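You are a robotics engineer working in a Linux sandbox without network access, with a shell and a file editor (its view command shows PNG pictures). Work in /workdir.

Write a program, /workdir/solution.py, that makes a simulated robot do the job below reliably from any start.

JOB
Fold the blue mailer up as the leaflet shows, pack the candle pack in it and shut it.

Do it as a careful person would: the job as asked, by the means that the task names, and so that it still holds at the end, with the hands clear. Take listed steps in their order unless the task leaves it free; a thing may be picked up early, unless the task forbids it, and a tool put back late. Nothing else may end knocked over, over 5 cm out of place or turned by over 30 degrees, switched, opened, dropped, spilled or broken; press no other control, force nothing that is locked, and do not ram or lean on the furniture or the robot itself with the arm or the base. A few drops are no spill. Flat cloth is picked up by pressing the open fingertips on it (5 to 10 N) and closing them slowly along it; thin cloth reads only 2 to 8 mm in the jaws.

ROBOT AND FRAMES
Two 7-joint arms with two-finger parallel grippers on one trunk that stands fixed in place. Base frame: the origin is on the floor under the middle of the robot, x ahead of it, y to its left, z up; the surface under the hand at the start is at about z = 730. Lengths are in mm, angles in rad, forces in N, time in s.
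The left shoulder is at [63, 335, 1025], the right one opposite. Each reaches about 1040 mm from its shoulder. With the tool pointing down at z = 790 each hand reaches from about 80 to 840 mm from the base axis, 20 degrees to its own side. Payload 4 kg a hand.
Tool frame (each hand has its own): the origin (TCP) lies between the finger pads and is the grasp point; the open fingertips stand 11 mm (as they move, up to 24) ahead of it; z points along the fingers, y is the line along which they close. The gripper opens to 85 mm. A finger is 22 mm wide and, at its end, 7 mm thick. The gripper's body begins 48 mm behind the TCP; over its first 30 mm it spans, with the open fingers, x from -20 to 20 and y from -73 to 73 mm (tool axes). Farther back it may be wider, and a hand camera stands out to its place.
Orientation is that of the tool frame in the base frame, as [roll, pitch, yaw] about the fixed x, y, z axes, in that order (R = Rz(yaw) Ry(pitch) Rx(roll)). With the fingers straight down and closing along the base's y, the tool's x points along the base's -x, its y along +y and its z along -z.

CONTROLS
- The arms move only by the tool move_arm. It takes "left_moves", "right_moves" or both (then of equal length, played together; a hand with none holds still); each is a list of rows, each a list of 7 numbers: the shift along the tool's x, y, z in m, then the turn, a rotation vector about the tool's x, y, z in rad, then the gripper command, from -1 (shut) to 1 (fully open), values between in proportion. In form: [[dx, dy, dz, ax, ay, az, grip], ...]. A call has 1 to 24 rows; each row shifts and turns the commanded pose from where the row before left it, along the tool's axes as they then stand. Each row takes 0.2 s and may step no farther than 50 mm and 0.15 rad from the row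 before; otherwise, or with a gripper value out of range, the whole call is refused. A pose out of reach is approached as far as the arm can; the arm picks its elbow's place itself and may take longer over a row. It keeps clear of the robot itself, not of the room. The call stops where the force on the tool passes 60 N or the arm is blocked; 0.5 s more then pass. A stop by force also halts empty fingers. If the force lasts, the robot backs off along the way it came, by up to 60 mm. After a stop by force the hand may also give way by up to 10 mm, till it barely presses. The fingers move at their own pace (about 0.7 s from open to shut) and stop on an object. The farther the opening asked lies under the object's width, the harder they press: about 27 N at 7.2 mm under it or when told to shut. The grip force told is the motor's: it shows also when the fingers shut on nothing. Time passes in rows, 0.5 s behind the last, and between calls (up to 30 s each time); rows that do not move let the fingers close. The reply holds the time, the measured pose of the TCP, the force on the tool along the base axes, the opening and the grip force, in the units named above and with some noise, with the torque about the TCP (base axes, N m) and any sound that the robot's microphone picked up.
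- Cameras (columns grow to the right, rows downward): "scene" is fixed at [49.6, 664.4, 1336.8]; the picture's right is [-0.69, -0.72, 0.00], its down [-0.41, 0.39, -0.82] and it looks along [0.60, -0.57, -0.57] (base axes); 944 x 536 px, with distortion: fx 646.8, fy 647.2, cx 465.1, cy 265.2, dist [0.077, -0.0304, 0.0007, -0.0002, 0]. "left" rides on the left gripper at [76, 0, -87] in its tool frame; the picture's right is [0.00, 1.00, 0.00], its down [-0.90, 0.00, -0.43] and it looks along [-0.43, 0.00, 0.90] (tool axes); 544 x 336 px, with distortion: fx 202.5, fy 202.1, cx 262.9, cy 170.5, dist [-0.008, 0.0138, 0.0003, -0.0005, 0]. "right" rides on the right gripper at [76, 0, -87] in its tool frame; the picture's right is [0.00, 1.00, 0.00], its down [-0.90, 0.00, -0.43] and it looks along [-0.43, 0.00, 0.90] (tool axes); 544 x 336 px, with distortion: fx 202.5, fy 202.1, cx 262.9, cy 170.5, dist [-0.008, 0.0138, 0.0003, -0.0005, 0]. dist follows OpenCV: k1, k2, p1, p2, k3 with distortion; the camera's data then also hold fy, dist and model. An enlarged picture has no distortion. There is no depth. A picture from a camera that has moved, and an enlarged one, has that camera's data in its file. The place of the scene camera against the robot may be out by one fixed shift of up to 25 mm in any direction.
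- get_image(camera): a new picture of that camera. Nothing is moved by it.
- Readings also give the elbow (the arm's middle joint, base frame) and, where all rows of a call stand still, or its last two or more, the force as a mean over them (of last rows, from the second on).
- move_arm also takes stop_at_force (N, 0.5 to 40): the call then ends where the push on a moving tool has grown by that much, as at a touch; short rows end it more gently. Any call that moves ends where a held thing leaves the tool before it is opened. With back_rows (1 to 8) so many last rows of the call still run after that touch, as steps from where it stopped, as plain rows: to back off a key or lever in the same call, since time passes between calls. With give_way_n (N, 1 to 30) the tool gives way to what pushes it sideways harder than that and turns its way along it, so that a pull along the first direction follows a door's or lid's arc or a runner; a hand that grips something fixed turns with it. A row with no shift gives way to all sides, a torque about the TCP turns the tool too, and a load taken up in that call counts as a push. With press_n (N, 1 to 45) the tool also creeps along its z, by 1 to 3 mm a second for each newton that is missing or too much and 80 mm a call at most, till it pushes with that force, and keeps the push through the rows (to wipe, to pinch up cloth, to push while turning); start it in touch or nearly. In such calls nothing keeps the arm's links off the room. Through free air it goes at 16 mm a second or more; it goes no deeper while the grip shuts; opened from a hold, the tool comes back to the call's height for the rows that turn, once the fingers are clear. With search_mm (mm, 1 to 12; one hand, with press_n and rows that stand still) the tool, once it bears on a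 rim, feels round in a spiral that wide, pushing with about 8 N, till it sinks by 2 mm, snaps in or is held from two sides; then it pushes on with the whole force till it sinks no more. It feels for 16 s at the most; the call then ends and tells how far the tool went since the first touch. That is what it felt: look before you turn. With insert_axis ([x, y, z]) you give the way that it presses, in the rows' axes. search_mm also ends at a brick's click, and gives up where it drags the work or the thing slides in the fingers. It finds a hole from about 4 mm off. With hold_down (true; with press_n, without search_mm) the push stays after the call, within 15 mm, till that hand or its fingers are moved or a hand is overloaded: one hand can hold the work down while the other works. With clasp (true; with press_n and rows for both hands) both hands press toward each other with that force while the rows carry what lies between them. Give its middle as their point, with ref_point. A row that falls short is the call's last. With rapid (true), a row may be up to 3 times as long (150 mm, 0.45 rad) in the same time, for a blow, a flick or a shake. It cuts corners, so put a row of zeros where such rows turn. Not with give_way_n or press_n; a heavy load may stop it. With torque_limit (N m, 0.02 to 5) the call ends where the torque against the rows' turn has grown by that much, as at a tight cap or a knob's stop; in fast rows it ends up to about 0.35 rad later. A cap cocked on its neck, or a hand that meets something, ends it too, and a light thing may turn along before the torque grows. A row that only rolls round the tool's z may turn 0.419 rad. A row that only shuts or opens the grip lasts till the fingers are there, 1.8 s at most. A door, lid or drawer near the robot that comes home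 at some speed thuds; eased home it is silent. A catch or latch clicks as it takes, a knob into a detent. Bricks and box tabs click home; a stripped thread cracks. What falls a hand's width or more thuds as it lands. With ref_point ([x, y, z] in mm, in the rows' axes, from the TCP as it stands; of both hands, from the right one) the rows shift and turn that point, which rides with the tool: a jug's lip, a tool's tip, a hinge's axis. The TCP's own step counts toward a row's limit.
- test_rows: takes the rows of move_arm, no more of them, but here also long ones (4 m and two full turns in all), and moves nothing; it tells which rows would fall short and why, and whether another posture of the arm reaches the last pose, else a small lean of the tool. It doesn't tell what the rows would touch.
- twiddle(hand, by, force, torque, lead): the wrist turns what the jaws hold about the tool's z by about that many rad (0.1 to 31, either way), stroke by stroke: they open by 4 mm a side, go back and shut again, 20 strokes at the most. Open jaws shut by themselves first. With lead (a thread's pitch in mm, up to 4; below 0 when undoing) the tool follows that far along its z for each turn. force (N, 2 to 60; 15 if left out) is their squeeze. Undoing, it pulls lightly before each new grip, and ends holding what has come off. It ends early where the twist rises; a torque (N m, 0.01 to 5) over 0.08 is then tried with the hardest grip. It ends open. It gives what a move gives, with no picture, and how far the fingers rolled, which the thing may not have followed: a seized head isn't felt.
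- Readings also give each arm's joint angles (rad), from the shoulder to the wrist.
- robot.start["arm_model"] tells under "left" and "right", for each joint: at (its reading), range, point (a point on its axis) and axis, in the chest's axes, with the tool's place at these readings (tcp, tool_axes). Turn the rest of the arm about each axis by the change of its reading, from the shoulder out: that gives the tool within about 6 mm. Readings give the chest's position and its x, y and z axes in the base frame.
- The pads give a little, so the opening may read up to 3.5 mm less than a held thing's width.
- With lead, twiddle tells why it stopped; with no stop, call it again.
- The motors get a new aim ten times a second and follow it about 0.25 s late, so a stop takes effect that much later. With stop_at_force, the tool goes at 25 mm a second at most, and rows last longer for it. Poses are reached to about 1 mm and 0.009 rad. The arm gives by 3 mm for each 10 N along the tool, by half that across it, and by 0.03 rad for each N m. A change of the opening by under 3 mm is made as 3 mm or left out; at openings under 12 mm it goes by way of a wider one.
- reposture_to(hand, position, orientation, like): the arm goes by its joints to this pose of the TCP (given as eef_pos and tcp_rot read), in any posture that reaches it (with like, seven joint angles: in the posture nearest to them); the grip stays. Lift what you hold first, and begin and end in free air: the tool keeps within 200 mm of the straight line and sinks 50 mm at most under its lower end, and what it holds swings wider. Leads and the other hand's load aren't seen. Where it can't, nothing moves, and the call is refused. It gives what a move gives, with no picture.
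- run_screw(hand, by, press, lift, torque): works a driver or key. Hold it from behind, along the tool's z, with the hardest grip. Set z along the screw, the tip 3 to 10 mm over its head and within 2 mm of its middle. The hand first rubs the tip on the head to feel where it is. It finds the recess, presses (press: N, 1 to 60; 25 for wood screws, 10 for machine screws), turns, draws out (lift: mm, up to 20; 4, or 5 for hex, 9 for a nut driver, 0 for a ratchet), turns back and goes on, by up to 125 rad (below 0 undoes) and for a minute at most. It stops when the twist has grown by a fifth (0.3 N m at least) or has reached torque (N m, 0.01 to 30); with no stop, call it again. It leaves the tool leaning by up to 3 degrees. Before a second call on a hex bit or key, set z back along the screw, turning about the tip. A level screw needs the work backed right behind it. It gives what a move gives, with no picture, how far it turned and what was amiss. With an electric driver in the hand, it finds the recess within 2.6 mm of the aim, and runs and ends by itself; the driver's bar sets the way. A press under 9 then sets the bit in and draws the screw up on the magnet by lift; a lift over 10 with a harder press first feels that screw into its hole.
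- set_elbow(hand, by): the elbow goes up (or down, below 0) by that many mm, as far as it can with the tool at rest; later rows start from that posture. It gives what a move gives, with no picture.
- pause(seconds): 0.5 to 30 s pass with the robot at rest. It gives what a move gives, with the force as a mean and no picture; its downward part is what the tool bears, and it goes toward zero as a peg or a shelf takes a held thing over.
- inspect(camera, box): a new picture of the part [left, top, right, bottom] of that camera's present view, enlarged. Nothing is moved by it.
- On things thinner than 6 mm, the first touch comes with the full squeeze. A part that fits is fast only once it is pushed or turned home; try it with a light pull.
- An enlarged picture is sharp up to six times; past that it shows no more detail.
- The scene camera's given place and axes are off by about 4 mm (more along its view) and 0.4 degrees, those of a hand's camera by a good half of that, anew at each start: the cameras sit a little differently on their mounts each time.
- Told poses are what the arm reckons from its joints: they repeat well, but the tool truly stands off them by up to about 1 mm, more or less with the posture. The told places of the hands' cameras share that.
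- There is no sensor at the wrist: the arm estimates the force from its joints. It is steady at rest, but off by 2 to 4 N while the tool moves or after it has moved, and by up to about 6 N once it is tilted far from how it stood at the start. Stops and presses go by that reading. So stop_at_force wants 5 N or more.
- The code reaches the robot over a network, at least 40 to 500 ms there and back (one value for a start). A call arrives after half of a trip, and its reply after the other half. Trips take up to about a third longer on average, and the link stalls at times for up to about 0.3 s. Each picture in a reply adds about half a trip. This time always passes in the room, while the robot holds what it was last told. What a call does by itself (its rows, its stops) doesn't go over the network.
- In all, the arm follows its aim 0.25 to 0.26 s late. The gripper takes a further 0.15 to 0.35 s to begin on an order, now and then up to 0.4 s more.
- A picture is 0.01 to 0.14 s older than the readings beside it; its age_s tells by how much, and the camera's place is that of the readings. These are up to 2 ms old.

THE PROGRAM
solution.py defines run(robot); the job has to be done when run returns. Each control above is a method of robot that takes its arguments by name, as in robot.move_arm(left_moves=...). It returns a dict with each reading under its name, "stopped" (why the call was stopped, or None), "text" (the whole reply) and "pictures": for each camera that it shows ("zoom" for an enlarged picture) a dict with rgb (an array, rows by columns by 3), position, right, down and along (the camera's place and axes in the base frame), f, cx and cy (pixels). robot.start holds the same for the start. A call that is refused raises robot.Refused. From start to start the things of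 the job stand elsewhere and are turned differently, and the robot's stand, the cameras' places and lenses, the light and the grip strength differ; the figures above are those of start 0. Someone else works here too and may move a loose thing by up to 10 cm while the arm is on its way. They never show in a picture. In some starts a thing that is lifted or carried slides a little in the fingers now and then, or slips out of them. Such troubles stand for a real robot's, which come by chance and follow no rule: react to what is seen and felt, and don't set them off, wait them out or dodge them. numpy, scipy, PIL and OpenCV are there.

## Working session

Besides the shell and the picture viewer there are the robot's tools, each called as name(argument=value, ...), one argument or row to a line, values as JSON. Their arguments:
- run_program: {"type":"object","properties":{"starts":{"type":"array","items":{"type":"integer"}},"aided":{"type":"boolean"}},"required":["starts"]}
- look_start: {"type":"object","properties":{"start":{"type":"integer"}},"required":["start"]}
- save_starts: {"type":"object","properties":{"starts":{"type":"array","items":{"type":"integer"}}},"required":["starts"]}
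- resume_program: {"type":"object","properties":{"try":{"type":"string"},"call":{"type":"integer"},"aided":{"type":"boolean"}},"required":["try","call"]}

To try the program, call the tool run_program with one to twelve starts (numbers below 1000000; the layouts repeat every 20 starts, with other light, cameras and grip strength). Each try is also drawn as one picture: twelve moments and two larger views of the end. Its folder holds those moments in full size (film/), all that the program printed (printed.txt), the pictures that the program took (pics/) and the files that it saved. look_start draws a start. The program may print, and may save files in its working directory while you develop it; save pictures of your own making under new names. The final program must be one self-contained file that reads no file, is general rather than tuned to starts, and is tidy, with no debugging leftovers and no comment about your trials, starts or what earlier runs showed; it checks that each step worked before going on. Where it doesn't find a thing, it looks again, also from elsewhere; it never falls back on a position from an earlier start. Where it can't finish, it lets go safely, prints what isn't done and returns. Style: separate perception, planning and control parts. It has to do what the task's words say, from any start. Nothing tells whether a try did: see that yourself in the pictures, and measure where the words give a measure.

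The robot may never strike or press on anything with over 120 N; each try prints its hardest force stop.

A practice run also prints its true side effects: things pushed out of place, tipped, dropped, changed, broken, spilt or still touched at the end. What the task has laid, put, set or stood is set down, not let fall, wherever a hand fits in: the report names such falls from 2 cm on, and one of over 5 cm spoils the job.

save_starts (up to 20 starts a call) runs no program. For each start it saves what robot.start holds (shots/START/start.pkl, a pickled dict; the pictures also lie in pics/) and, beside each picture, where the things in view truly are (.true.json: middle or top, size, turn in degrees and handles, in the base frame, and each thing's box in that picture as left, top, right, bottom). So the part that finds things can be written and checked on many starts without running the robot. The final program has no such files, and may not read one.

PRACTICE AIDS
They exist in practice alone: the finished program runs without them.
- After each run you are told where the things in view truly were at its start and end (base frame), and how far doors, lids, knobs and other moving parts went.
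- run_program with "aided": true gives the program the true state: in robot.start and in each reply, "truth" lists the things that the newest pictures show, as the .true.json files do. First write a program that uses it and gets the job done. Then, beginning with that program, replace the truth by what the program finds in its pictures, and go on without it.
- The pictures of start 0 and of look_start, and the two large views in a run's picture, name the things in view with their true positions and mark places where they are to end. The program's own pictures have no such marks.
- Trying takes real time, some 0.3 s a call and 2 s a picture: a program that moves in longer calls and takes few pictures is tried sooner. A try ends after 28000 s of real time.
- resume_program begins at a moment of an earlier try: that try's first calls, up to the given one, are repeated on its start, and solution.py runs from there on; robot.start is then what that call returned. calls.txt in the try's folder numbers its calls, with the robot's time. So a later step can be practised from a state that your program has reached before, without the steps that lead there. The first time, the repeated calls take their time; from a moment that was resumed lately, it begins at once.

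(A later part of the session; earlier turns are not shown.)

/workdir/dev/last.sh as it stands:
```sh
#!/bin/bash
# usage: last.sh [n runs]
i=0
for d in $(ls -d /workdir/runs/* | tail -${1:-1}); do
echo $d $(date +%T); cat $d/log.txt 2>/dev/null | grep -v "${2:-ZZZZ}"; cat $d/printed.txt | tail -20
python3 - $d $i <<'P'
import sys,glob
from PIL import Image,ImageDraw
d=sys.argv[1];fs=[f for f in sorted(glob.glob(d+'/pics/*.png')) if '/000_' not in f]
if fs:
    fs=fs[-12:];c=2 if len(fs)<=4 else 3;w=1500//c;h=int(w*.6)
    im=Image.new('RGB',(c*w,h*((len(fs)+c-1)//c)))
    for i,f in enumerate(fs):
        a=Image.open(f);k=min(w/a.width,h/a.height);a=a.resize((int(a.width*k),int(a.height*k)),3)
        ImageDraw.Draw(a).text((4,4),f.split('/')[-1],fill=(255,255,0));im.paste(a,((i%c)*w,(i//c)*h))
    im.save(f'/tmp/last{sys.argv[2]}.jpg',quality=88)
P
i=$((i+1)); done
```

run_program(
  starts=[4,44,84],
  aided=true,
)

```text
start 4: the program ran to its end; ended at 62 s after 34 calls; force stops 0; side effects: cb box is still touched; picture: runs/010_start4/film.png
truly, at the start (base frame, mm): blue mailer middle [478.0, 100.0, 731.0], turned -66.0 degrees; candle pack middle [644.0, -190.0, 748.0], turned -6.0 degrees; blue mailer inside top [482.0, 102.0, 733.0], turned -66.0 degrees; cooker leg middle [510.0, -315.0, 798.0], turned -90.0 degrees; cooker leg middle [555.0, -315.0, 798.0], turned -90.0 degrees; cooker leg middle [600.0, -315.0, 798.0], turned -90.0 degrees; cooker leg middle [645.0, -315.0, 798.0], turned -90.0 degrees; blue mailer right inner wall middle [554.0, -68.0, 731.0], turned to 0.0 degrees (shut 90.0, open 0.0); blue mailer right wall top middle [541.0, -41.0, 731.0], turned to 0.0 degrees (shut 90.0, open 0.0); blue mailer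 right front ear middle [451.0, -41.0, 731.0], turned to -0.0 degrees (shut 90.0, open 0.0); blue mailer right outer wall middle [529.0, -13.0, 731.0], turned to -0.0 degrees (shut 90.0, open 0.0); blue mailer left back ear middle [506.0, 241.0, 731.0], turned to 0.0 degrees (shut 90.0, open 0.0); wick knob middle [427.0, -355.0, 739.0], turned 90.0 degrees; blue mailer left outer wall middle [428.0, 213.0, 731.0], turned to -0.0 degrees (shut 90.0, open 0.0); blue mailer back wall middle [555.0, 134.0, 731.0], turned to -0.0 degrees (shut 90.0, open 0.0); blue mailer left wall top middle [416.0, 241.0, 731.0], turned to 0.0 degrees (shut 90.0, open 0.0)
truly, at the end (base frame, mm): blue mailer middle [484.0, 104.0, 731.0], turned -69.0 degrees; candle pack middle [644.0, -190.0, 748.0], turned -6.0 degrees; blue mailer inside top [488.0, 106.0, 733.0], turned -69.0 degrees; blue mailer front wall middle [406.0, 75.0, 732.0], turned to 0.9 degrees (shut 90.0, open 0.0); blue mailer right outer wall middle [528.0, -11.0, 732.0], turned to 0.0 degrees (shut 90.0, open 0.0); blue mailer back wall middle [563.0, 134.0, 732.0], turned to 0.0 degrees (shut 90.0, open 0.0); blue mailer left front ear middle [365.0, 185.0, 732.0], turned to 0.0 degrees (shut 90.0, open 0.0); blue mailer right back ear middle [603.0, 24.0, 732.0], turned to 0.0 degrees (shut 90.0, open 0.0); blue mailer right wall top middle [539.0, -40.0, 732.0], turned to -0.0 degrees (shut 90.0, open 0.0); blue mailer right front ear middle [448.0, -35.0, 732.0], turned to 0.0 degrees (shut 90.0, open 0.0); blue mailer right inner wall middle [550.0, -68.0, 732.0], turned to -0.0 degrees (shut 90.0, open 0.0); blue mailer left outer wall middle [441.0, 220.0, 732.0], turned to 0.0 degrees (shut 90.0, open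 0.0); blue mailer left wall top middle [430.0, 249.0, 732.0], turned to -0.0 degrees (shut 90.0, open 0.0); blue mailer lid middle [640.0, 163.0, 732.0], turned to 0.0 degrees (shut 90.0, open 0.0); blue mailer right lid wing middle [678.0, 66.0, 732.0], turned to 0.0 degrees (shut 90.0, open 0.0); blue mailer left back ear middle [520.0, 243.0, 732.0], turned to 0.1 degrees (shut 90.0, open 0.0)
truly, parts that move: blue mailer right inner wall turns from 90 (shut) to 0 (open) degrees: 0 at the start, 0 to 0 on the way, -0 at the end; blue mailer right wall top turns from 90 (shut) to 0 (open) degrees: 0 at the start, 0 to 0 on the way, -0 at the end; blue mailer right front ear turns from 90 (shut) to 0 (open) degrees: -0 at the start, -0 to -0 on the way, 0 at the end; blue mailer right outer wall turns from 90 (shut) to 0 (open) degrees: -0 at the start, -0 to -0 on the way, 0 at the end; blue mailer left back ear turns from 90 (shut) to 0 (open) degrees: 0 at the start, 0 to 0.1 on the way, 0.1 at the end; blue mailer left outer wall turns from 90 (shut) to 0 (open) degrees: -0 at the start, -0 to -0 on the way, 0 at the end; blue mailer back wall turns from 90 (shut) to 0 (open) degrees: -0 at the start, -0 to -0 on the way, 0 at the end; blue mailer left wall top turns from 90 (shut) to 0 (open) degrees: 0 at the start, 0 to 0 on the way, -0 at the end

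start 44: the program ran to its end; ended at 59 s after 34 calls; force stops 0; side effects: cb box is still touched; picture: runs/010_start44/film.png
truly, at the start (base frame, mm): blue mailer middle [478.0, 100.0, 731.0], turned -66.0 degrees; candle pack middle [644.0, -190.0, 748.0], turned -6.0 degrees; blue mailer inside top [482.0, 102.0, 733.0], turned -66.0 degrees; blue mailer left front ear middle [355.0, 174.0, 731.0], turned to -0.0 degrees (shut 90.0, open 0.0); blue mailer left outer wall middle [428.0, 213.0, 731.0], turned to -0.0 degrees (shut 90.0, open 0.0); blue mailer left wall top middle [416.0, 241.0, 731.0], turned to 0.0 degrees (shut 90.0, open 0.0); blue mailer front wall middle [402.0, 66.0, 731.0], turned to 0.0 degrees (shut 90.0, open 0.0); blue mailer left inner wall middle [403.0, 269.0, 731.0], turned to 0.0 degrees (shut 90.0, open 0.0); cooker leg middle [510.0, -315.0, 798.0], turned -90.0 degrees; blue mailer right front ear middle [451.0, -41.0, 731.0], turned to -0.0 degrees (shut 90.0, open 0.0); cooker leg middle [555.0, -315.0, 798.0], turned -90.0 degrees; blue mailer right inner wall middle [554.0, -68.0, 731.0], turned to 0.0 degrees (shut 90.0, open 0.0); blue mailer left back ear middle [506.0, 241.0, 731.0], turned to 0.0 degrees (shut 90.0, open 0.0); blue mailer right wall top middle [541.0, -41.0, 731.0], turned to 0.0 degrees (shut 90.0, open 0.0); cooker leg middle [600.0, -315.0, 798.0], turned -90.0 degrees; blue mailer right outer wall middle [529.0, -13.0, 731.0], turned to -0.0 degrees (shut 90.0, open 0.0)
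truly, at the end (base frame, mm): blue mailer middle [485.0, 104.0, 731.0], turned -69.0 degrees; candle pack middle [644.0, -190.0, 748.0], turned -6.0 degrees; blue mailer inside top [489.0, 106.0, 733.0], turned -69.0 degrees; blue mailer front wall middle [406.0, 75.0, 732.0], turned to 0.2 degrees (shut 90.0, open 0.0); blue mailer right outer wall middle [528.0, -11.0, 732.0], turned to 0.0 degrees (shut 90.0, open 0.0); blue mailer left front ear middle [366.0, 185.0, 732.0], turned to 0.0 degrees (shut 90.0, open 0.0); blue mailer back wall middle [564.0, 134.0, 731.0], turned to 0.0 degrees (shut 90.0, open 0.0); blue mailer right back ear middle [604.0, 24.0, 732.0], turned to 0.0 degrees (shut 90.0, open 0.0); blue mailer right wall top middle [539.0, -40.0, 732.0], turned to -0.0 degrees (shut 90.0, open 0.0); blue mailer right front ear middle [449.0, -35.0, 732.0], turned to 0.0 degrees (shut 90.0, open 0.0); blue mailer left outer wall middle [441.0, 220.0, 731.0], turned to 0.0 degrees (shut 90.0, open 0.0); blue mailer right inner wall middle [550.0, -69.0, 732.0], turned to -0.0 degrees (shut 90.0, open 0.0); blue mailer left wall top middle [430.0, 249.0, 731.0], turned to -0.0 degrees (shut 90.0, open 0.0); blue mailer lid middle [641.0, 163.0, 732.0], turned to 0.0 degrees (shut 90.0, open 0.0); blue mailer left inner wall middle [420.0, 277.0, 731.0], turned to -0.0 degrees (shut 90.0, open 0.0); blue mailer right lid wing middle [679.0, 66.0, 732.0], turned to 0.0 degrees (shut 90.0, open 0.0)
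truly, parts that move: blue mailer left front ear turns from 90 (shut) to 0 (open) degrees: -0 at the start, -0 to -0 on the way, 0 at the end; blue mailer left outer wall turns from 90 (shut) to 0 (open) degrees: -0 at the start, -0 to -0 on the way, 0 at the end; blue mailer left wall top turns from 90 (shut) to 0 (open) degrees: 0 at the start, 0 to 0 on the way, -0 at the end; blue mailer front wall turns from 90 (shut) to 0 (open) degrees: 0 at the start, 0 to 10.3 on the way, 0.2 at the end; blue mailer left inner wall turns from 90 (shut) to 0 (open) degrees: 0 at the start, 0 to 0 on the way, -0 at the end; blue mailer right front ear turns from 90 (shut) to 0 (open) degrees: -0 at the start, -0 to -0 on the way, 0 at the end; blue mailer right inner wall turns from 90 (shut) to 0 (open) degrees: 0 at the start, 0 to 0 on the way, -0 at the end; blue mailer left back ear turns from 90 (shut) to 0 (open) degrees: 0 at the start, 0 to 0 on the way, 0 at the end

start 84: the program ran to its end; ended at 40 s after 22 calls; force stops 0; side effects: cb box is still touched; picture: runs/010_start84/film.png
truly, at the start (base frame, mm): blue mailer middle [478.0, 100.0, 731.0], turned -66.0 degrees; candle pack middle [644.0, -190.0, 748.0], turned -6.0 degrees; blue mailer inside top [482.0, 102.0, 733.0], turned -66.0 degrees; cooker leg middle [510.0, -315.0, 798.0], turned -90.0 degrees; cooker leg middle [555.0, -315.0, 798.0], turned -90.0 degrees; cooker leg middle [600.0, -315.0, 798.0], turned -90.0 degrees; cooker leg middle [645.0, -315.0, 798.0], turned -90.0 degrees; blue mailer right inner wall middle [554.0, -68.0, 731.0], turned to 0.0 degrees (shut 90.0, open 0.0); blue mailer right wall top middle [541.0, -41.0, 731.0], turned to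 0.0 degrees (shut 90.0, open 0.0); blue mailer left outer wall middle [428.0, 213.0, 731.0], turned to -0.0 degrees (shut 90.0, open 0.0); blue mailer right front ear middle [451.0, -41.0, 731.0], turned to -0.0 degrees (shut 90.0, open 0.0); blue mailer left front ear middle [355.0, 174.0, 731.0], turned to -0.0 degrees (shut 90.0, open 0.0); blue mailer left wall top middle [416.0, 241.0, 731.0], turned to 0.0 degrees (shut 90.0, open 0.0); blue mailer right outer wall middle [529.0, -13.0, 731.0], turned to -0.0 degrees (shut 90.0, open 0.0); blue mailer left inner wall middle [403.0, 269.0, 731.0], turned to 0.0 degrees (shut 90.0, open 0.0); wick knob middle [427.0, -355.0, 739.0], turned 90.0 degrees
truly, at the end (base frame, mm): blue mailer middle [485.0, 104.0, 731.0], turned -69.0 degrees; candle pack middle [644.0, -190.0, 748.0], turned -6.0 degrees; blue mailer inside top [489.0, 105.0, 733.0], turned -69.0 degrees; blue mailer front wall middle [407.0, 73.0, 732.0], turned to 0.0 degrees (shut 90.0, open 0.0); blue mailer right outer wall middle [530.0, -12.0, 732.0], turned to 0.0 degrees (shut 90.0, open 0.0); blue mailer back wall middle [563.0, 134.0, 732.0], turned to 0.0 degrees (shut 90.0, open 0.0); blue mailer left front ear middle [366.0, 183.0, 732.0], turned to 0.0 degrees (shut 90.0, open 0.0); blue mailer right back ear middle [604.0, 24.0, 732.0], turned to 0.0 degrees (shut 90.0, open 0.0); blue mailer right wall top middle [541.0, -40.0, 732.0], turned to -0.0 degrees (shut 90.0, open 0.0); blue mailer right front ear middle [450.0, -36.0, 732.0], turned to 0.0 degrees (shut 90.0, open 0.0); blue mailer right inner wall middle [552.0, -69.0, 732.0], turned to -0.0 degrees (shut 90.0, open 0.0); blue mailer left outer wall middle [440.0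, 219.0, 731.0], turned to 0.0 degrees (shut 90.0, open 0.0); blue mailer left wall top middle [429.0, 248.0, 732.0], turned to -0.0 degrees (shut 90.0, open 0.0); blue mailer lid middle [640.0, 164.0, 732.0], turned to -0.0 degrees (shut 90.0, open 0.0); blue mailer right lid wing middle [679.0, 67.0, 732.0], turned to 0.0 degrees (shut 90.0, open 0.0); blue mailer left back ear middle [520.0, 243.0, 732.0], turned to 0.0 degrees (shut 90.0, open 0.0)
truly, parts that move: blue mailer right inner wall turns from 90 (shut) to 0 (open) degrees: 0 at the start, 0 to 0 on the way, -0 at the end; blue mailer right wall top turns from 90 (shut) to 0 (open) degrees: 0 at the start, 0 to 0 on the way, -0 at the end; blue mailer left outer wall turns from 90 (shut) to 0 (open) degrees: -0 at the start, -0 to -0 on the way, 0 at the end; blue mailer right front ear turns from 90 (shut) to 0 (open) degrees: -0 at the start, -0 to -0 on the way, 0 at the end; blue mailer left front ear turns from 90 (shut) to 0 (open) degrees: -0 at the start, -0 to -0 on the way, 0 at the end; blue mailer left wall top turns from 90 (shut) to 0 (open) degrees: 0 at the start, 0 to 0 on the way, -0 at the end; blue mailer right outer wall turns from 90 (shut) to 0 (open) degrees: -0 at the start, -0 to -0 on the way, 0 at the end; blue mailer left inner wall turns from 90 (shut) to 0 (open) degrees: 0 at the start, 0 to 0 on the way, 0 at the end
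```

```bash
cd /workdir; dev/last.sh 3 roll
```

```text
/workdir/runs/010_start4 05:20:27
[2]  t=6.8 L(-25.4,-110.1,59.8) F(0.3,0.3,1.0) R(35.0,-0.5,30.1) F(1.4,-2.2,-0.1) 
[3]  t=7.8 R(34.2,0.4,8.3) F(3.1,-6.6,14.7) -> bm=(0,1,0,-66,0)
[4] snap scene 
moved [0.  0.4 0. ]| lean 0 z0 -0.4 i 1 c 1: at [ 0.9 -0.1] F[-4.1  3.7] -> fw [0.3] F[-1.1 -2.2] hold 15
moved [-0.3  0.4 -0.1]| lean 0 z0 -0.4 i 2.2 c 1: at [1.  0.1] F[-4.   0.3] -> fw [0.3] F[-0.8 -2.8] hold 14
moved [-0.2  1.2 -0.4]| lean 0 z0 -0.4 i 3.5 c 1: at [ 1.2 -0. ] F[-6.3  3.9] -> fw [0.9] F[-2. -1.] hold 14
moved [-0.2  1.3 -0.5]| lean 0 z0 0.4 i 1 c 1: at [0.8 0.5] F[-2.3  1.1] -> fw [1.2] F[-1.8 -1. ] hold 14
moved [0. 0. 0.]| lean 0 z0 0.4 i 2.2 c 1: at [1.  0.6] F[-4.2 -0.3] -> fw [0.6] F[-0.3 -1.9] hold 14
moved [-0.1  0.8 -0.4]| lean 0 z0 0.4 i 3.5 c 1: at [1.3 0.8] F[-5.6  1.2] -> fw [0.6] F[-1.4 -0.7] hold 14
moved [ 0.   0.6 -0.4]| lean -10 z0 -0.8 i 1 c 1: at [ 0.6 -0.3] F[-2.9  1. ] -> fw [0.9] F[-0.1 -1.2] hold 14
moved [-0.1  0.  -0. ]| lean -10 z0 -0.8 i 2.2 c 1: at [ 0.7 -0.5] F[-5.7  1.6] -> fw [0.6] F[-2.2 -1.8] hold 14
moved [-0.2  0.5 -0.3]| lean -10 z0 -0.8 i 3.5 c 1: at [ 1.3 -0.5] F[-7.2  1.4] -> fw [0.3] F[-0.9 -1.8] hold 13
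moved [-0.3  0.9 -0.6]| lean 5 z0 -0.6 i 1 c 1: at [ 0.4 -0.1] F[-2.3  0.6] -> fw [0.3] F[-0.8 -1.4] hold 14
moved [ 0.1 -0.  -0. ]| lean 5 z0 -0.6 i 2.2 c 1: at [ 1.3 -0.4] F[-3.3  2.9] -> fw [0.5] F[-0.5 -1.3] hold 13
moved [0. 0. 0.]| lean 5 z0 -0.6 i 3.5 c 1: at [ 1.4 -0.2] F[-4.3  2.5] -> fw [0.7] F[-2.7 -3.4] hold 14
moved [-0.2  0.3 -0.2]| lean 0 z0 -0.4 i 2.2 c 0: at [ 0.9 -0.2] F[-3.6  3.9] -> fw [1.1] F[-1.2 -1.2] hold 13
moved [0. 0. 0.]| lean 0 z0 -0.4 i 2.2 c 3: at [ 0.7 -0. ] F[-4.6  4.2] -> fw [0.0] F[-2.4 -1.5] hold 13
moved [-0.2  0.6 -0.3]| lean -25 z0 -1.2 i 2.2 c 1: at [ 0. -1.] F[-4.5  4.2] -> fw [0.9] F[-0.4 -0.4] hold 13
/workdir/runs/010_start44 05:20:27
[2]  t=7.6 L(-24.6,-110.0,59.6) F(0.6,-2.5,-1.3) w85.2 R(35.0,-0.0,31.4) F(-1.4,0.1,1.3) 
[3]  t=8.6 R(35.2,0.2,7.8) F(-0.1,-6.0,15.1) -> bm=(0,1,0,-66,0)
[4] snap scene 
moved [ 0.1  0.4 -0. ]| lean 3 z0 -0.6 i 1 c 1: at [ 0.5 -0.2] F[-5.4 -3.2] -> fw [1.4] F[-1.8 -2.8] hold 14
moved [-0.3  1.2 -0.3]| lean 3 z0 -0.6 i 2.2 c 1: at [ 0.3 -0.3] F[-5.2 -1.1] -> fw [0.5] F[-3.5 -1.9] hold 13
moved [-0.1  1.2 -0.4]| lean 3 z0 -0.6 i 3.5 c 1: at [ 0.3 -0.7] F[-6.6  1.2] -> fw [0.2] F[-2.2 -1.2] hold 12
moved [-0.1  1.5 -0.7]| lean 3 z0 0.3 i 1 c 1: at [0.  0.5] F[-3.7  0.2] -> fw [0.3] F[-2.2 -2.2] hold 13
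moved [0. 0. 0.]| lean 3 z0 0.3 i 2.2 c 1: at [0.1 0.4] F[-5.1 -1.3] -> fw [0.6] F[-1.5 -3.7] hold 13
moved [-0.1  0.6 -0.3]| lean 3 z0 0.3 i 3.5 c 1: at [0.3 0.2] F[-7.1 -2.2] -> fw [0.0] F[-3.1 -2.4] hold 12
moved [-0.2  0.9 -0.5]| lean 8 z0 -0.8 i 1 c 1: at [-0.1 -0.4] F[-2.7 -1.4] -> fw [1.0] F[-2.2 -1.5] hold 12
moved [0. 0. 0.]| lean 8 z0 -0.8 i 2.2 c 1: at [ 0.2 -0.6] F[-4.6  0.6] -> fw [0.3] F[-3.8 -1.1] hold 12
moved [ 0.   0.3 -0.3]| lean 8 z0 -0.8 i 3.5 c 1: at [ 0.4 -0.4] F[-7.5 -0.6] -> fw [0.0] F[-4.5 -1.4] hold 12
moved [-0.2  0.8 -0.5]| lean 15 z0 -1 i 1 c 1: at [-0.3 -0.7] F[-3.9 -0.4] -> fw [0.0] F[-3.  -1.1] hold 12
moved [0. 0. 0.]| lean 15 z0 -1 i 2.2 c 1: at [ 0.3 -0.8] F[-3.2 -0.7] -> fw [0.1] F[-2.7 -0.4] hold 12
moved [0. 0. 0.]| lean 15 z0 -1 i 3.5 c 1: at [ 0.5 -1. ] F[-6.5 -1.2] -> fw [0.2] F[-3.2 -1.9] hold 12
moved [0. 0. 0.]| lean 3 z0 -0.6 i 2.2 c 0: at [ 0.  -0.1] F[-6.1  0.5] -> fw [0.8] F[-2.4 -0.8] hold 12
moved [0. 0. 0.]| lean 3 z0 -0.6 i 2.2 c 3: at [-0.2 -0.3] F[-5.1 -0.5] -> fw [10.3] F[-7.6 -3.9] hold 12
moved [-0.4  0.8 -0.5]| lean 3 z0 -1.5 i 2.2 c 1: at [-0.1 -0.4] F[-6.3  2.5] -> fw [0.2] F[-2.9 -2. ] hold 12
/workdir/runs/010_start84 05:20:27
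[2]  t=6.7 L(-24.7,-109.3,59.1) F(-0.6,1.1,1.2) R(35.5,0.0,29.8) F(0.4,0.2,0.4) 
[3]  t=7.8 R(35.6,0.7,8.4) F(1.9,-4.8,15.2) -> bm=(0,1,-1,-66,0)
[4] snap scene 
moved [ 0.1  0.5 -0. ]| lean 0 z0 -0.4 i 1 c 1: at [ 0.1 -0.3] F[-2.5  2.4] -> fw [1.2] F[0.3 0.7] hold 15
moved [-0.2  1.3 -0.3]| lean 0 z0 -0.4 i 2.2 c 1: at [ 0.2 -0.1] F[-4.8  0.8] -> fw [1.1] F[-0.9  0.8] hold 14
moved [-0.1  1.5 -0.6]| lean 0 z0 -0.4 i 3.5 c 1: at [ 0.5 -0.1] F[-5.4  1.5] -> fw [0.8] F[1.4 0.9] hold 13
moved [-0.   2.4 -1. ]| lean -15 z0 -0.6 i 1 c 1: at [-0.8  0.5] F[-3.7  4.3] -> fw [0.6] F[-0.7 -1.1] hold 13
moved [-0.2  0.2 -0.2]| lean -15 z0 -0.6 i 2.2 c 1: at [-0.9  0.4] F[-5.1  3.5] -> fw [0.0] F[1.  0.2] hold 13
moved [ 0.2  0.7 -0.5]| lean -15 z0 -0.6 i 3.5 c 1: at [-0.5  0.5] F[-5.9  3.3] -> fw [0.5] F[-0.5  0.9] hold 13
moved [-0.2  0.7 -0.2]| lean -30 z0 -0.6 i 1 c 1: at [-1.   1.3] F[-4.   4.8] -> fw [0.3] F[-0.4  0.2] hold 13
moved [0. 0. 0.]| lean -30 z0 -0.6 i 2.2 c 1: at [-0.7  1.3] F[-4.4  5.3] -> fw [0.0] F[ 0.2 -0.6] hold 13
moved [-0.1 -0.  -0. ]| lean -30 z0 -0.6 i 3.5 c 1: at [-0.5  1.1] F[-5.6  4.8] -> fw [0.0] F[-1.4 -0.7] hold 13
```

```bash
cd /workdir && ls -la . dev runs && cat dev/lib.py && cat dev/mk.sh dev/last.sh
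```

```text
.:
total 44
drwxr-xr-x  7 agent agent 4096 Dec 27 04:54 .
drwxr-xr-x 22 root  root  4096 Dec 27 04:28 ..
drwxr-xr-x  2 agent agent 4096 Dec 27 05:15 dev
drwxr-xr-x  2 agent agent 4096 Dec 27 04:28 pics
drwxr-xr-x 21 agent agent 4096 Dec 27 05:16 runs
drwxr-xr-x 36 agent agent 4096 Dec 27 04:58 shots
-rw-r--r--  1 agent agent 8645 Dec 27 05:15 solution.py
drwxr-xr-x  3 agent agent 4096 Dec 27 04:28 start0

dev:
total 52
drwxr-xr-x 2 agent agent 4096 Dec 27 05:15 .
drwxr-xr-x 7 agent agent 4096 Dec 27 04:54 ..
-rw-r--r-- 1 agent agent  755 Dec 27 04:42 e1.py
-rw-r--r-- 1 agent agent  586 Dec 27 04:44 e2.py
-rw-r--r-- 1 agent agent 2759 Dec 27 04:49 e3.py
-rw-r--r-- 1 agent agent 3710 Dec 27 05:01 e4.py
-rw-r--r-- 1 agent agent 2144 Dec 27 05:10 e5.py
-rw-r--r-- 1 agent agent 1651 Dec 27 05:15 e6.py
-rw-r--r-- 1 agent agent  864 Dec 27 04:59 kin.py
-rwxr-xr-x 1 agent agent  779 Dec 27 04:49 last.sh
-rw-r--r-- 1 agent agent 6994 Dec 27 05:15 lib.py
-rwxr-xr-x 1 agent agent   70 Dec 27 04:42 mk.sh

runs:
total 84
drwxr-xr-x 21 agent agent 4096 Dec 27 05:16 .
drwxr-xr-x  7 agent agent 4096 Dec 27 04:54 ..
drwxr-xr-x  4 agent agent 4096 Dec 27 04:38 002_start0
drwxr-xr-x  4 agent agent 4096 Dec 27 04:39 003_start11
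drwxr-xr-x  4 agent agent 4096 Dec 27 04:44 004_start4
drwxr-xr-x  4 agent agent 4096 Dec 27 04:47 005_start4
drwxr-xr-x  4 agent agent 4096 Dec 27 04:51 006_start15
drwxr-xr-x  4 agent agent 4096 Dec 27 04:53 006_start4
drwxr-xr-x  4 agent agent 4096 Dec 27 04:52 006_start5
drwxr-xr-x  4 agent agent 4096 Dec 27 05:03 008_start124
drwxr-xr-x  4 agent agent 4096 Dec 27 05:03 008_start24
drwxr-xr-x  4 agent agent 4096 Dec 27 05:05 008_start4
drwxr-xr-x  4 agent agent 4096 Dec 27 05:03 008_start44
drwxr-xr-x  4 agent agent 4096 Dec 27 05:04 008_start64
drwxr-xr-x  4 agent agent 4096 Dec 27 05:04 008_start84
drwxr-xr-x  4 agent agent 4096 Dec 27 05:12 009_start4
drwxr-xr-x  4 agent agent 4096 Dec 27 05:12 009_start44
drwxr-xr-x  4 agent agent 4096 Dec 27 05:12 009_start84
drwxr-xr-x  4 agent agent 4096 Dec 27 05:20 010_start4
drwxr-xr-x  4 agent agent 4096 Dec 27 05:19 010_start44
drwxr-xr-x  4 agent agent 4096 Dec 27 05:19 010_start84
import numpy as np, cv2, time
from scipy.spatial.transform import Rotation as Ro
np.set_printoptions(precision=1,suppress=True,linewidth=160)
H=('left','right')
_LOG=open('log.txt','w')
def print(*a):
    _LOG.write(' '.join(str(x) for x in a)+'\n');_LOG.flush()
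def rot(ax,deg): return Ro.from_rotvec(np.radians(deg)*np.array(ax,float)/np.linalg.norm(ax)).as_matrix()
def V(*a): return np.array(a,float)
X,Y,Z=np.eye(3)
D0=np.diag([-1.,1,-1])
def cs(a): return np.cos(np.radians(a)),np.sin(np.radians(a))
def ahead(w): return 11+np.sqrt(57.5**2-(w/2-5.7)**2)-44
def tool(az,lean=0,lean_az=0):
    c,s=cs(lean_az); return V(az,lean*c,lean*s)
def mat(o): return Ro.from_rotvec(np.radians(V(-o[2],o[1],0))).as_matrix()@rot(Z,o[0]-180)@D0
def turned(o,yaw):
    c,s=cs(yaw); return V(o[0]+yaw,c*o[1]-s*o[2],s*o[1]+c*o[2])
def split(R,near):
    z=R[:,2];ax=np.cross(-Z,z);n=np.linalg.norm(ax);l=ax/n*np.arctan2(n,-z[2]) if n>1e-9 else np.zeros(3)
    x=(Ro.from_rotvec(-l).as_matrix()@R)[:,0];az=np.degrees(np.arctan2(x[1],x[0]))
    return V(near+(az-near+180)%360-180,np.degrees(l[1]),-np.degrees(l[0]))
def turn_size(a,b): return 6*max(np.linalg.norm(Ro.from_matrix(mat(a+(b-a)*k/6).T@mat(a+(b-a)*(k+1)/6)).as_rotvec()) for k in range(6))
class Bot:
    def __init__(s,robot):
        s.robot=robot; s.r=robot.start; s.n=0; s.T={}; s.act=H; s.cmd={}; s.sc=s.r['pictures'].get('scene')
        for h in H: s.sync(h)
        s.w={h:(0. if s.r[h+'_opening']<2 else min(85.,s.r[h+'_opening'])) for h in H}
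        s.frame(0,0,0)
    def sync(s,h):
        q=s.r[h+'_joint angles'];near=-np.degrees(q[6])-20 if h=='left' else np.degrees(q[6])+35
        s.cmd[h]=(np.array(s.r[h+'_eef_pos']),split(Ro.from_euler('xyz',s.r[h+'_tcp_rot']).as_matrix(),near))
    def frame(s,x,y,yaw): s.o=V(x,y,730); s.yaw=yaw; s.B=rot(Z,yaw)
    def from_truth(s,r=None):
        r=r or s.r
        for t in r['truth']:
            if t['name']=='blue mailer': s.frame(t['centre'][0],t['centre'][1],t['yaw']); print('frame',t['centre'],t['yaw'],t['tilt'])
    def tip(s,h):
        R=Ro.from_euler('xyz',s.r[h+'_tcp_rot']).as_matrix()
        return s.B.T@(np.array(s.r[h+'_eef_pos'])+R[:,2]*ahead(s.w[h])-s.o)
    def F(s,h): return s.B.T@np.array(s.r[h+'_ft_force'])
    def log(s,tag=''):
        f=lambda v:','.join('%.1f'%x for x in v)
        print(f"[{s.n}] {tag} t={s.r['time']}",*[f"{h[0].upper()}({f(s.tip(h))}) F({f(s.F(h))})"+(f" w{s.r[h+'_opening']}" if s.r[h+'_opening']>.3 else '') for h in s.act],*[l.replace("; the commanded pose now lies on the row's line, as far along as the tool got",'').replace('the force on the tool changed by as much as was asked','force') for l in s.r['text'].split('\n') if not l.startswith(('time','left_','right_','chest','left joints','right joints'))],s.angles(s.r))
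    def go(s,left=None,right=None,v=45,wv=0.145,tag='',**kw):
        W={h:(w if isinstance(w,list) else [w]) for h,w in zip(H,(left,right)) if w is not None}
        s.act=list(W);K=max(len(w) for w in W.values())
        seq={h:[] for h in W}; cur={h:(*s.cmd[h],s.w[h]) for h in W}
        for k in range(K):
            tg={};n=1
            for h,w in W.items():
                e=tuple(w[min(k,len(w)-1)])+(None,None)
                o=cur[h][1] if e[1] is None else turned(e[1],s.yaw); g=cur[h][2] if e[2] is None else e[2]
                p=cur[h][0] if e[0] is None else s.o+s.B@np.array(e[0],float)-mat(o)[:,2]*ahead(g)
                tg[h]=(p,o,g)
                n=max(n,int(np.ceil(np.linalg.norm(p-cur[h][0])/v-1e-6)),int(np.ceil(turn_size(cur[h][1],o)/wv-1e-6)))
            for h in W:
                p0,o0,_=cur[h];p,o,g=tg[h]
                for i in range(1,n+1): seq[h].append((p0+(p-p0)*i/n,o0+(o-o0)*i/n,g))
                cur[h]=tg[h]
        N=len(next(iter(seq.values())))
        for i in range(0,N,24):
            a={}
            for h in W:
                rows=[];p0,o0=s.cmd[h]
                for p,o,g in seq[h][i:i+24]:
                    R0=mat(o0);rows.append([*map(float,R0.T@(p-p0)/1000),*map(float,Ro.from_matrix(R0.T@mat(o)).as_rotvec()),float(g/42.5-1)]);p0,o0=p,o
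                a[h+'_moves']=rows;s.cmd[h]=(p0,o0);s.w[h]=g
            s.r=s.robot.move_arm(**a,**kw);s.n+=1
            if s.r['stopped'] or 'press_n' in kw or 'out of reach' in s.r['text']:
                for h in W: s.sync(h)
            if s.r['stopped']: break
        s.log(tag); return s.r
    def roll(s,**az):
        s.go(**{h:(None,V(a,*turned(s.cmd[h][1],-s.yaw)[1:])) for h,a in az.items()},wv=.41,tag='roll')
    def pause(s,t,tag='pause'):
        s.r=s.robot.pause(seconds=t);s.n+=1;s.log(tag)
    def proj(s,cam,P):
        d=P-np.array(cam['position']);z=d@np.array(cam['along'])
        return V(cam['f']*(d@np.array(cam['right']))/z+cam['cx'],cam['f']*(d@np.array(cam['down']))/z+cam['cy']),z
    def angles(s,r):
        T=s.T;out=[]
        for t in r.get('truth',[]):
            if ('mailer' in t['name'] or 'candle' in t['name']) and 'inside' not in t['name']:
                k=''.join(w[0] if w not in ('wing','lid') else w for w in t['name'].replace('blue mailer ','').split())
                if 'now' in t:
                    v=round(t['now'])
                    if T.get(k,0)!=v: out.append(f'{k}={v}')
                else:
                    v=(*map(round,s.B.T@(np.array(t['centre'])-s.o)-V(0,0,1.5)),int(t['yaw']),t['tilt']);T[k+'_']=t
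                    if T.get(k)!=v: out.append(f'{k}={v}'.replace(' ',''))
                T[k]=v
        return '-> '+' '.join(sorted(out)) if out else ''
    def snap(s,cam='scene',at=(0,0,30),size=200):
        if cam=='scene':
            if s.sc is None: s.sc=s.robot.get_image(camera='scene')['pictures']['scene'];s.n+=1
            c=s.sc;(u,v),z=s.proj(c,s.o+s.B@np.array(at,float));k=c['f']*size/z
            r=s.robot.inspect(camera='scene',box=[int(max(0,u-k)),int(max(0,v-k*.6)),int(min(944,u+k)),int(min(536,v+k*.6))])
        else: r=s.robot.get_image(camera=cam)
        s.n+=1; print(f'[{s.n}] snap',cam,s.angles(r)); return r
    def refit(s):
        """sub-mm frame from the flat parts of the truth"""
        M={'back wall':(0,56.5),'front wall':(0,-56.5),'lid':(0,111.6),'tuck flap':(0,221.2)}
        for n,k in (('left',-1),('right',1)):
            M.update({n+' outer wall':(k*95.6,0),n+' wall top':(k*151,0),n+' inner wall':(k*157.6,0),n+' front ear':(k*92.4,-84.8),n+' back ear':(k*92.4,84.8),n+' lid wing':(k*84.6,164.8)})
        A=[];B=[]
        for t in s.r['truth']:
            k=t['name'][12:]
            if t['name']=='blue mailer': A.append((0,0));B.append(t['centre'][:2]);yaw=t['yaw']
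            elif k in M and t['pivot'][2]<732.5: A.append(M[k]);B.append(t['pivot'][:2])
        A=np.array(A,float);B=np.array(B,float);a=A-A.mean(0);b=B-B.mean(0)
        th=np.degrees(np.arctan2((a[:,0]*b[:,1]-a[:,1]*b[:,0]).sum(),(a*b).sum())) if len(A)>2 else yaw
        o=B.mean(0)-rot(Z,th)[:2,:2]@A.mean(0); d=s.B.T@(V(*o,730)-s.o); d[2]=th-s.yaw
        s.frame(*o,th); return d
#!/bin/bash
cat /workdir/dev/lib.py "$1" > /workdir/solution.py; date
#!/bin/bash
# usage: last.sh [n runs]
i=0
for d in $(ls -d /workdir/runs/* | tail -${1:-1}); do
echo $d $(date +%T); cat $d/log.txt 2>/dev/null | grep -v "${2:-ZZZZ}"; cat $d/printed.txt | tail -20
python3 - $d $i <<'P'
import sys,glob
from PIL import Image,ImageDraw
d=sys.argv[1];fs=[f for f in sorted(glob.glob(d+'/pics/*.png')) if '/000_' not in f]
if fs:
    fs=fs[-12:];c=2 if len(fs)<=4 else 3;w=1500//c;h=int(w*.6)
    im=Image.new('RGB',(c*w,h*((len(fs)+c-1)//c)))
    for i,f in enumerate(fs):
        a=Image.open(f);k=min(w/a.width,h/a.height);a=a.resize((int(a.width*k),int(a.height*k)),3)
        ImageDraw.Draw(a).text((4,4),f.split('/')[-1],fill=(255,255,0));im.paste(a,((i%c)*w,(i//c)*h))
    im.save(f'/tmp/last{sys.argv[2]}.jpg',quality=88)
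P
i=$((i+1)); done
```

```bash
cd /workdir && cat dev/e6.py && cat dev/kin.py && cat /tmp/rect.py; ls start0/pics shots/4
```

```text
def scan(b,cases,mode):
    log=b.log; b.log=lambda *a:None
    for lean,z0,i,c in cases:
        d=b.refit()
        if mode=='back': R=tool(180,lean,-90);w=0;off=7;dz=7*abs(cs(lean)[1])
        if mode=='pad': R=tool(180,lean,-90);w=85;off=-42.5*cs(lean)[0];dz=49.5*cs(lean)[1]
        if mode=='side': R=tool(90,lean,-90);w=0;off=11;dz=8*abs(cs(lean)[1])
        def Q(s,z): return (V(-25,-56.5-s-off,z+dz),R,w)
        def P(a,r): return Q(r*cs(a)[0],z0+r*cs(a)[1])
        L=54.5
        b.go(left=[Q(L+6,9),Q(L+3,z0+2),Q(L+2,z0),Q(L,z0),Q(L-i/2,z0),Q(L-i,z0)],v=20)
        t1=b.tip('left')-Q(L,0)[0];F1=b.F('left')
        b.go(left=[P(2,L-i-c*.3),P(5,L-i-c*.6),P(9,L-i-c),P(14,L-i-c)])
        fw=[t['now'] for t in b.r['truth'] if t['name'].endswith('front wall')]
        print(f'moved {d}| lean {lean} z0 {z0} i {i} c {c}: at {t1[1:]} F{F1[1:]} -> fw {fw} F{b.F("left")[1:]} hold {b.F("right")[2]:.0f}')
def run(robot):
    b=Bot(robot); b.refit()
    mode={502:'back',338:'pad',428:'side'}[int(b.r['left_eef_pos'][0])]
    b.roll(left=90 if mode=='side' else 180,right=0)
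    b.go(left=((-25,-110,60),None,85 if mode=='pad' else 0),right=((35,0,30),tool(0,35,15),0))
    b.go(right=((35,0,0),),v=15);b.snap(at=(0,-80,0),size=100)
    if mode=='back': C=[(l,z,i,1) for l,z in ((0,-.4),(0,.4),(-10,-.8),(5,-.6)) for i in (1,2.2,3.5)]+[(0,-.4,2.2,0),(0,-.4,2.2,3),(-25,-1.2,2.2,1)]
    if mode=='pad': C=[(l,z,i,1) for l,z in ((3,-.6),(3,.3),(8,-.8),(15,-1)) for i in (1,2.2,3.5)]+[(3,-.6,2.2,0),(3,-.6,2.2,3),(3,-1.5,2.2,1)]
    if mode=='side': C=[(l,z,i,1) for l,z in ((0,-.4),(-15,-.6),(-30,-.6)) for i in (1,2.2,3.5)]
    scan(b,C,mode)
import pickle,numpy as np
from scipy.spatial.transform import Rotation as Ro
from scipy.optimize import least_squares
_st=pickle.load(open('/workdir/shots/0/start.pkl','rb'))
M=_st['arm_model'];CH=np.array([0,0,1025.])
def fk(h,q,pts=False):
    m=M[h];R=np.eye(3);t=np.zeros(3);P=[]
    for i in range(7):
        p=np.array(m['point'][i]);Ri=Ro.from_rotvec(np.array(m['axis'][i])/np.linalg.norm(m['axis'][i])*(q[i]-m['at'][i])).as_matrix()
        P.append(R@p+t+CH);t=t+R@(p-Ri@p);R=R@Ri
    o=(R@np.array(m['tcp'])+t+CH,R@np.array(m['tool_axes']).T)
    return (*o,np.array(P)) if pts else o
def ik(h,p,R,q0,w=0.3):
    lo,hi=np.array(M[h]['range']).T;q0=np.clip(q0,lo+1e-3,hi-1e-3)
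    def f(q):
        a,b=fk(h,q);return np.r_[a-p,200*Ro.from_matrix(b@R.T).as_rotvec(),w*(q-q0)]
    r=least_squares(f,q0,bounds=(lo,hi));return r.x,np.linalg.norm(r.fun[:6])
import json,numpy as np,cv2,sys
from PIL import Image
def proj(cam,P):
    d=P-np.array(cam['position']);x=d@np.array(cam['right']);y=d@np.array(cam['down']);z=d@np.array(cam['along'])
    x=x/z;y=y/z
    if 'dist' in cam:
        k1,k2,p1,p2,k3=cam['dist'];r2=x*x+y*y;f=1+k1*r2+k2*r2*r2
        x,y=x*f+2*p1*x*y+p2*(r2+2*x*x),y*f+p1*(r2+2*y*y)+2*p2*x*y
    return np.stack([cam['f']*x+cam['cx'],cam.get('fy',cam['f'])*y+cam['cy']],-1)
def rect(path,c,yaw,z=733,s=3,box=(-230,230,-130,290)):
    cam=json.load(open(path+'.json'));im=np.array(Image.open(path+'.png').convert('RGB'))
    X,Y=np.meshgrid(np.arange(box[0],box[1],1/s),np.arange(box[3],box[2],-1/s))
    a=np.radians(yaw);P=np.stack([c[0]+X*np.cos(a)-Y*np.sin(a),c[1]+X*np.sin(a)+Y*np.cos(a),X*0+z],-1)
    uv=proj(cam,P).astype(np.float32)
    o=cv2.remap(im,uv[...,0],uv[...,1],cv2.INTER_CUBIC)
    for x in range(-200,201,50):
        cv2.line(o,(int((x-box[0])*s),0),(int((x-box[0])*s),15),(255,255,0));cv2.putText(o,str(x),(int((x-box[0])*s),30),0,.5,(255,255,0))
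    for y in range(-100,281,50):
        cv2.line(o,(0,int((box[3]-y)*s)),(15,int((box[3]-y)*s)),(255,255,0));cv2.putText(o,str(y),(18,int((box[3]-y)*s)),0,.5,(255,255,0))
    return o
if __name__=='__main__':
    Image.fromarray(rect('runs/003_start11/pics/004_zoom',(432,143),-58)).save('/tmp/r1.png')
    Image.fromarray(rect('runs/003_start11/pics/013_left',(432,143),-58)).save('/tmp/r2.png')
shots/4:
pics
start.pkl

start0/pics:
000_left.json
000_left.png
000_right.json
000_right.png
000_scene.json
000_scene.png
```

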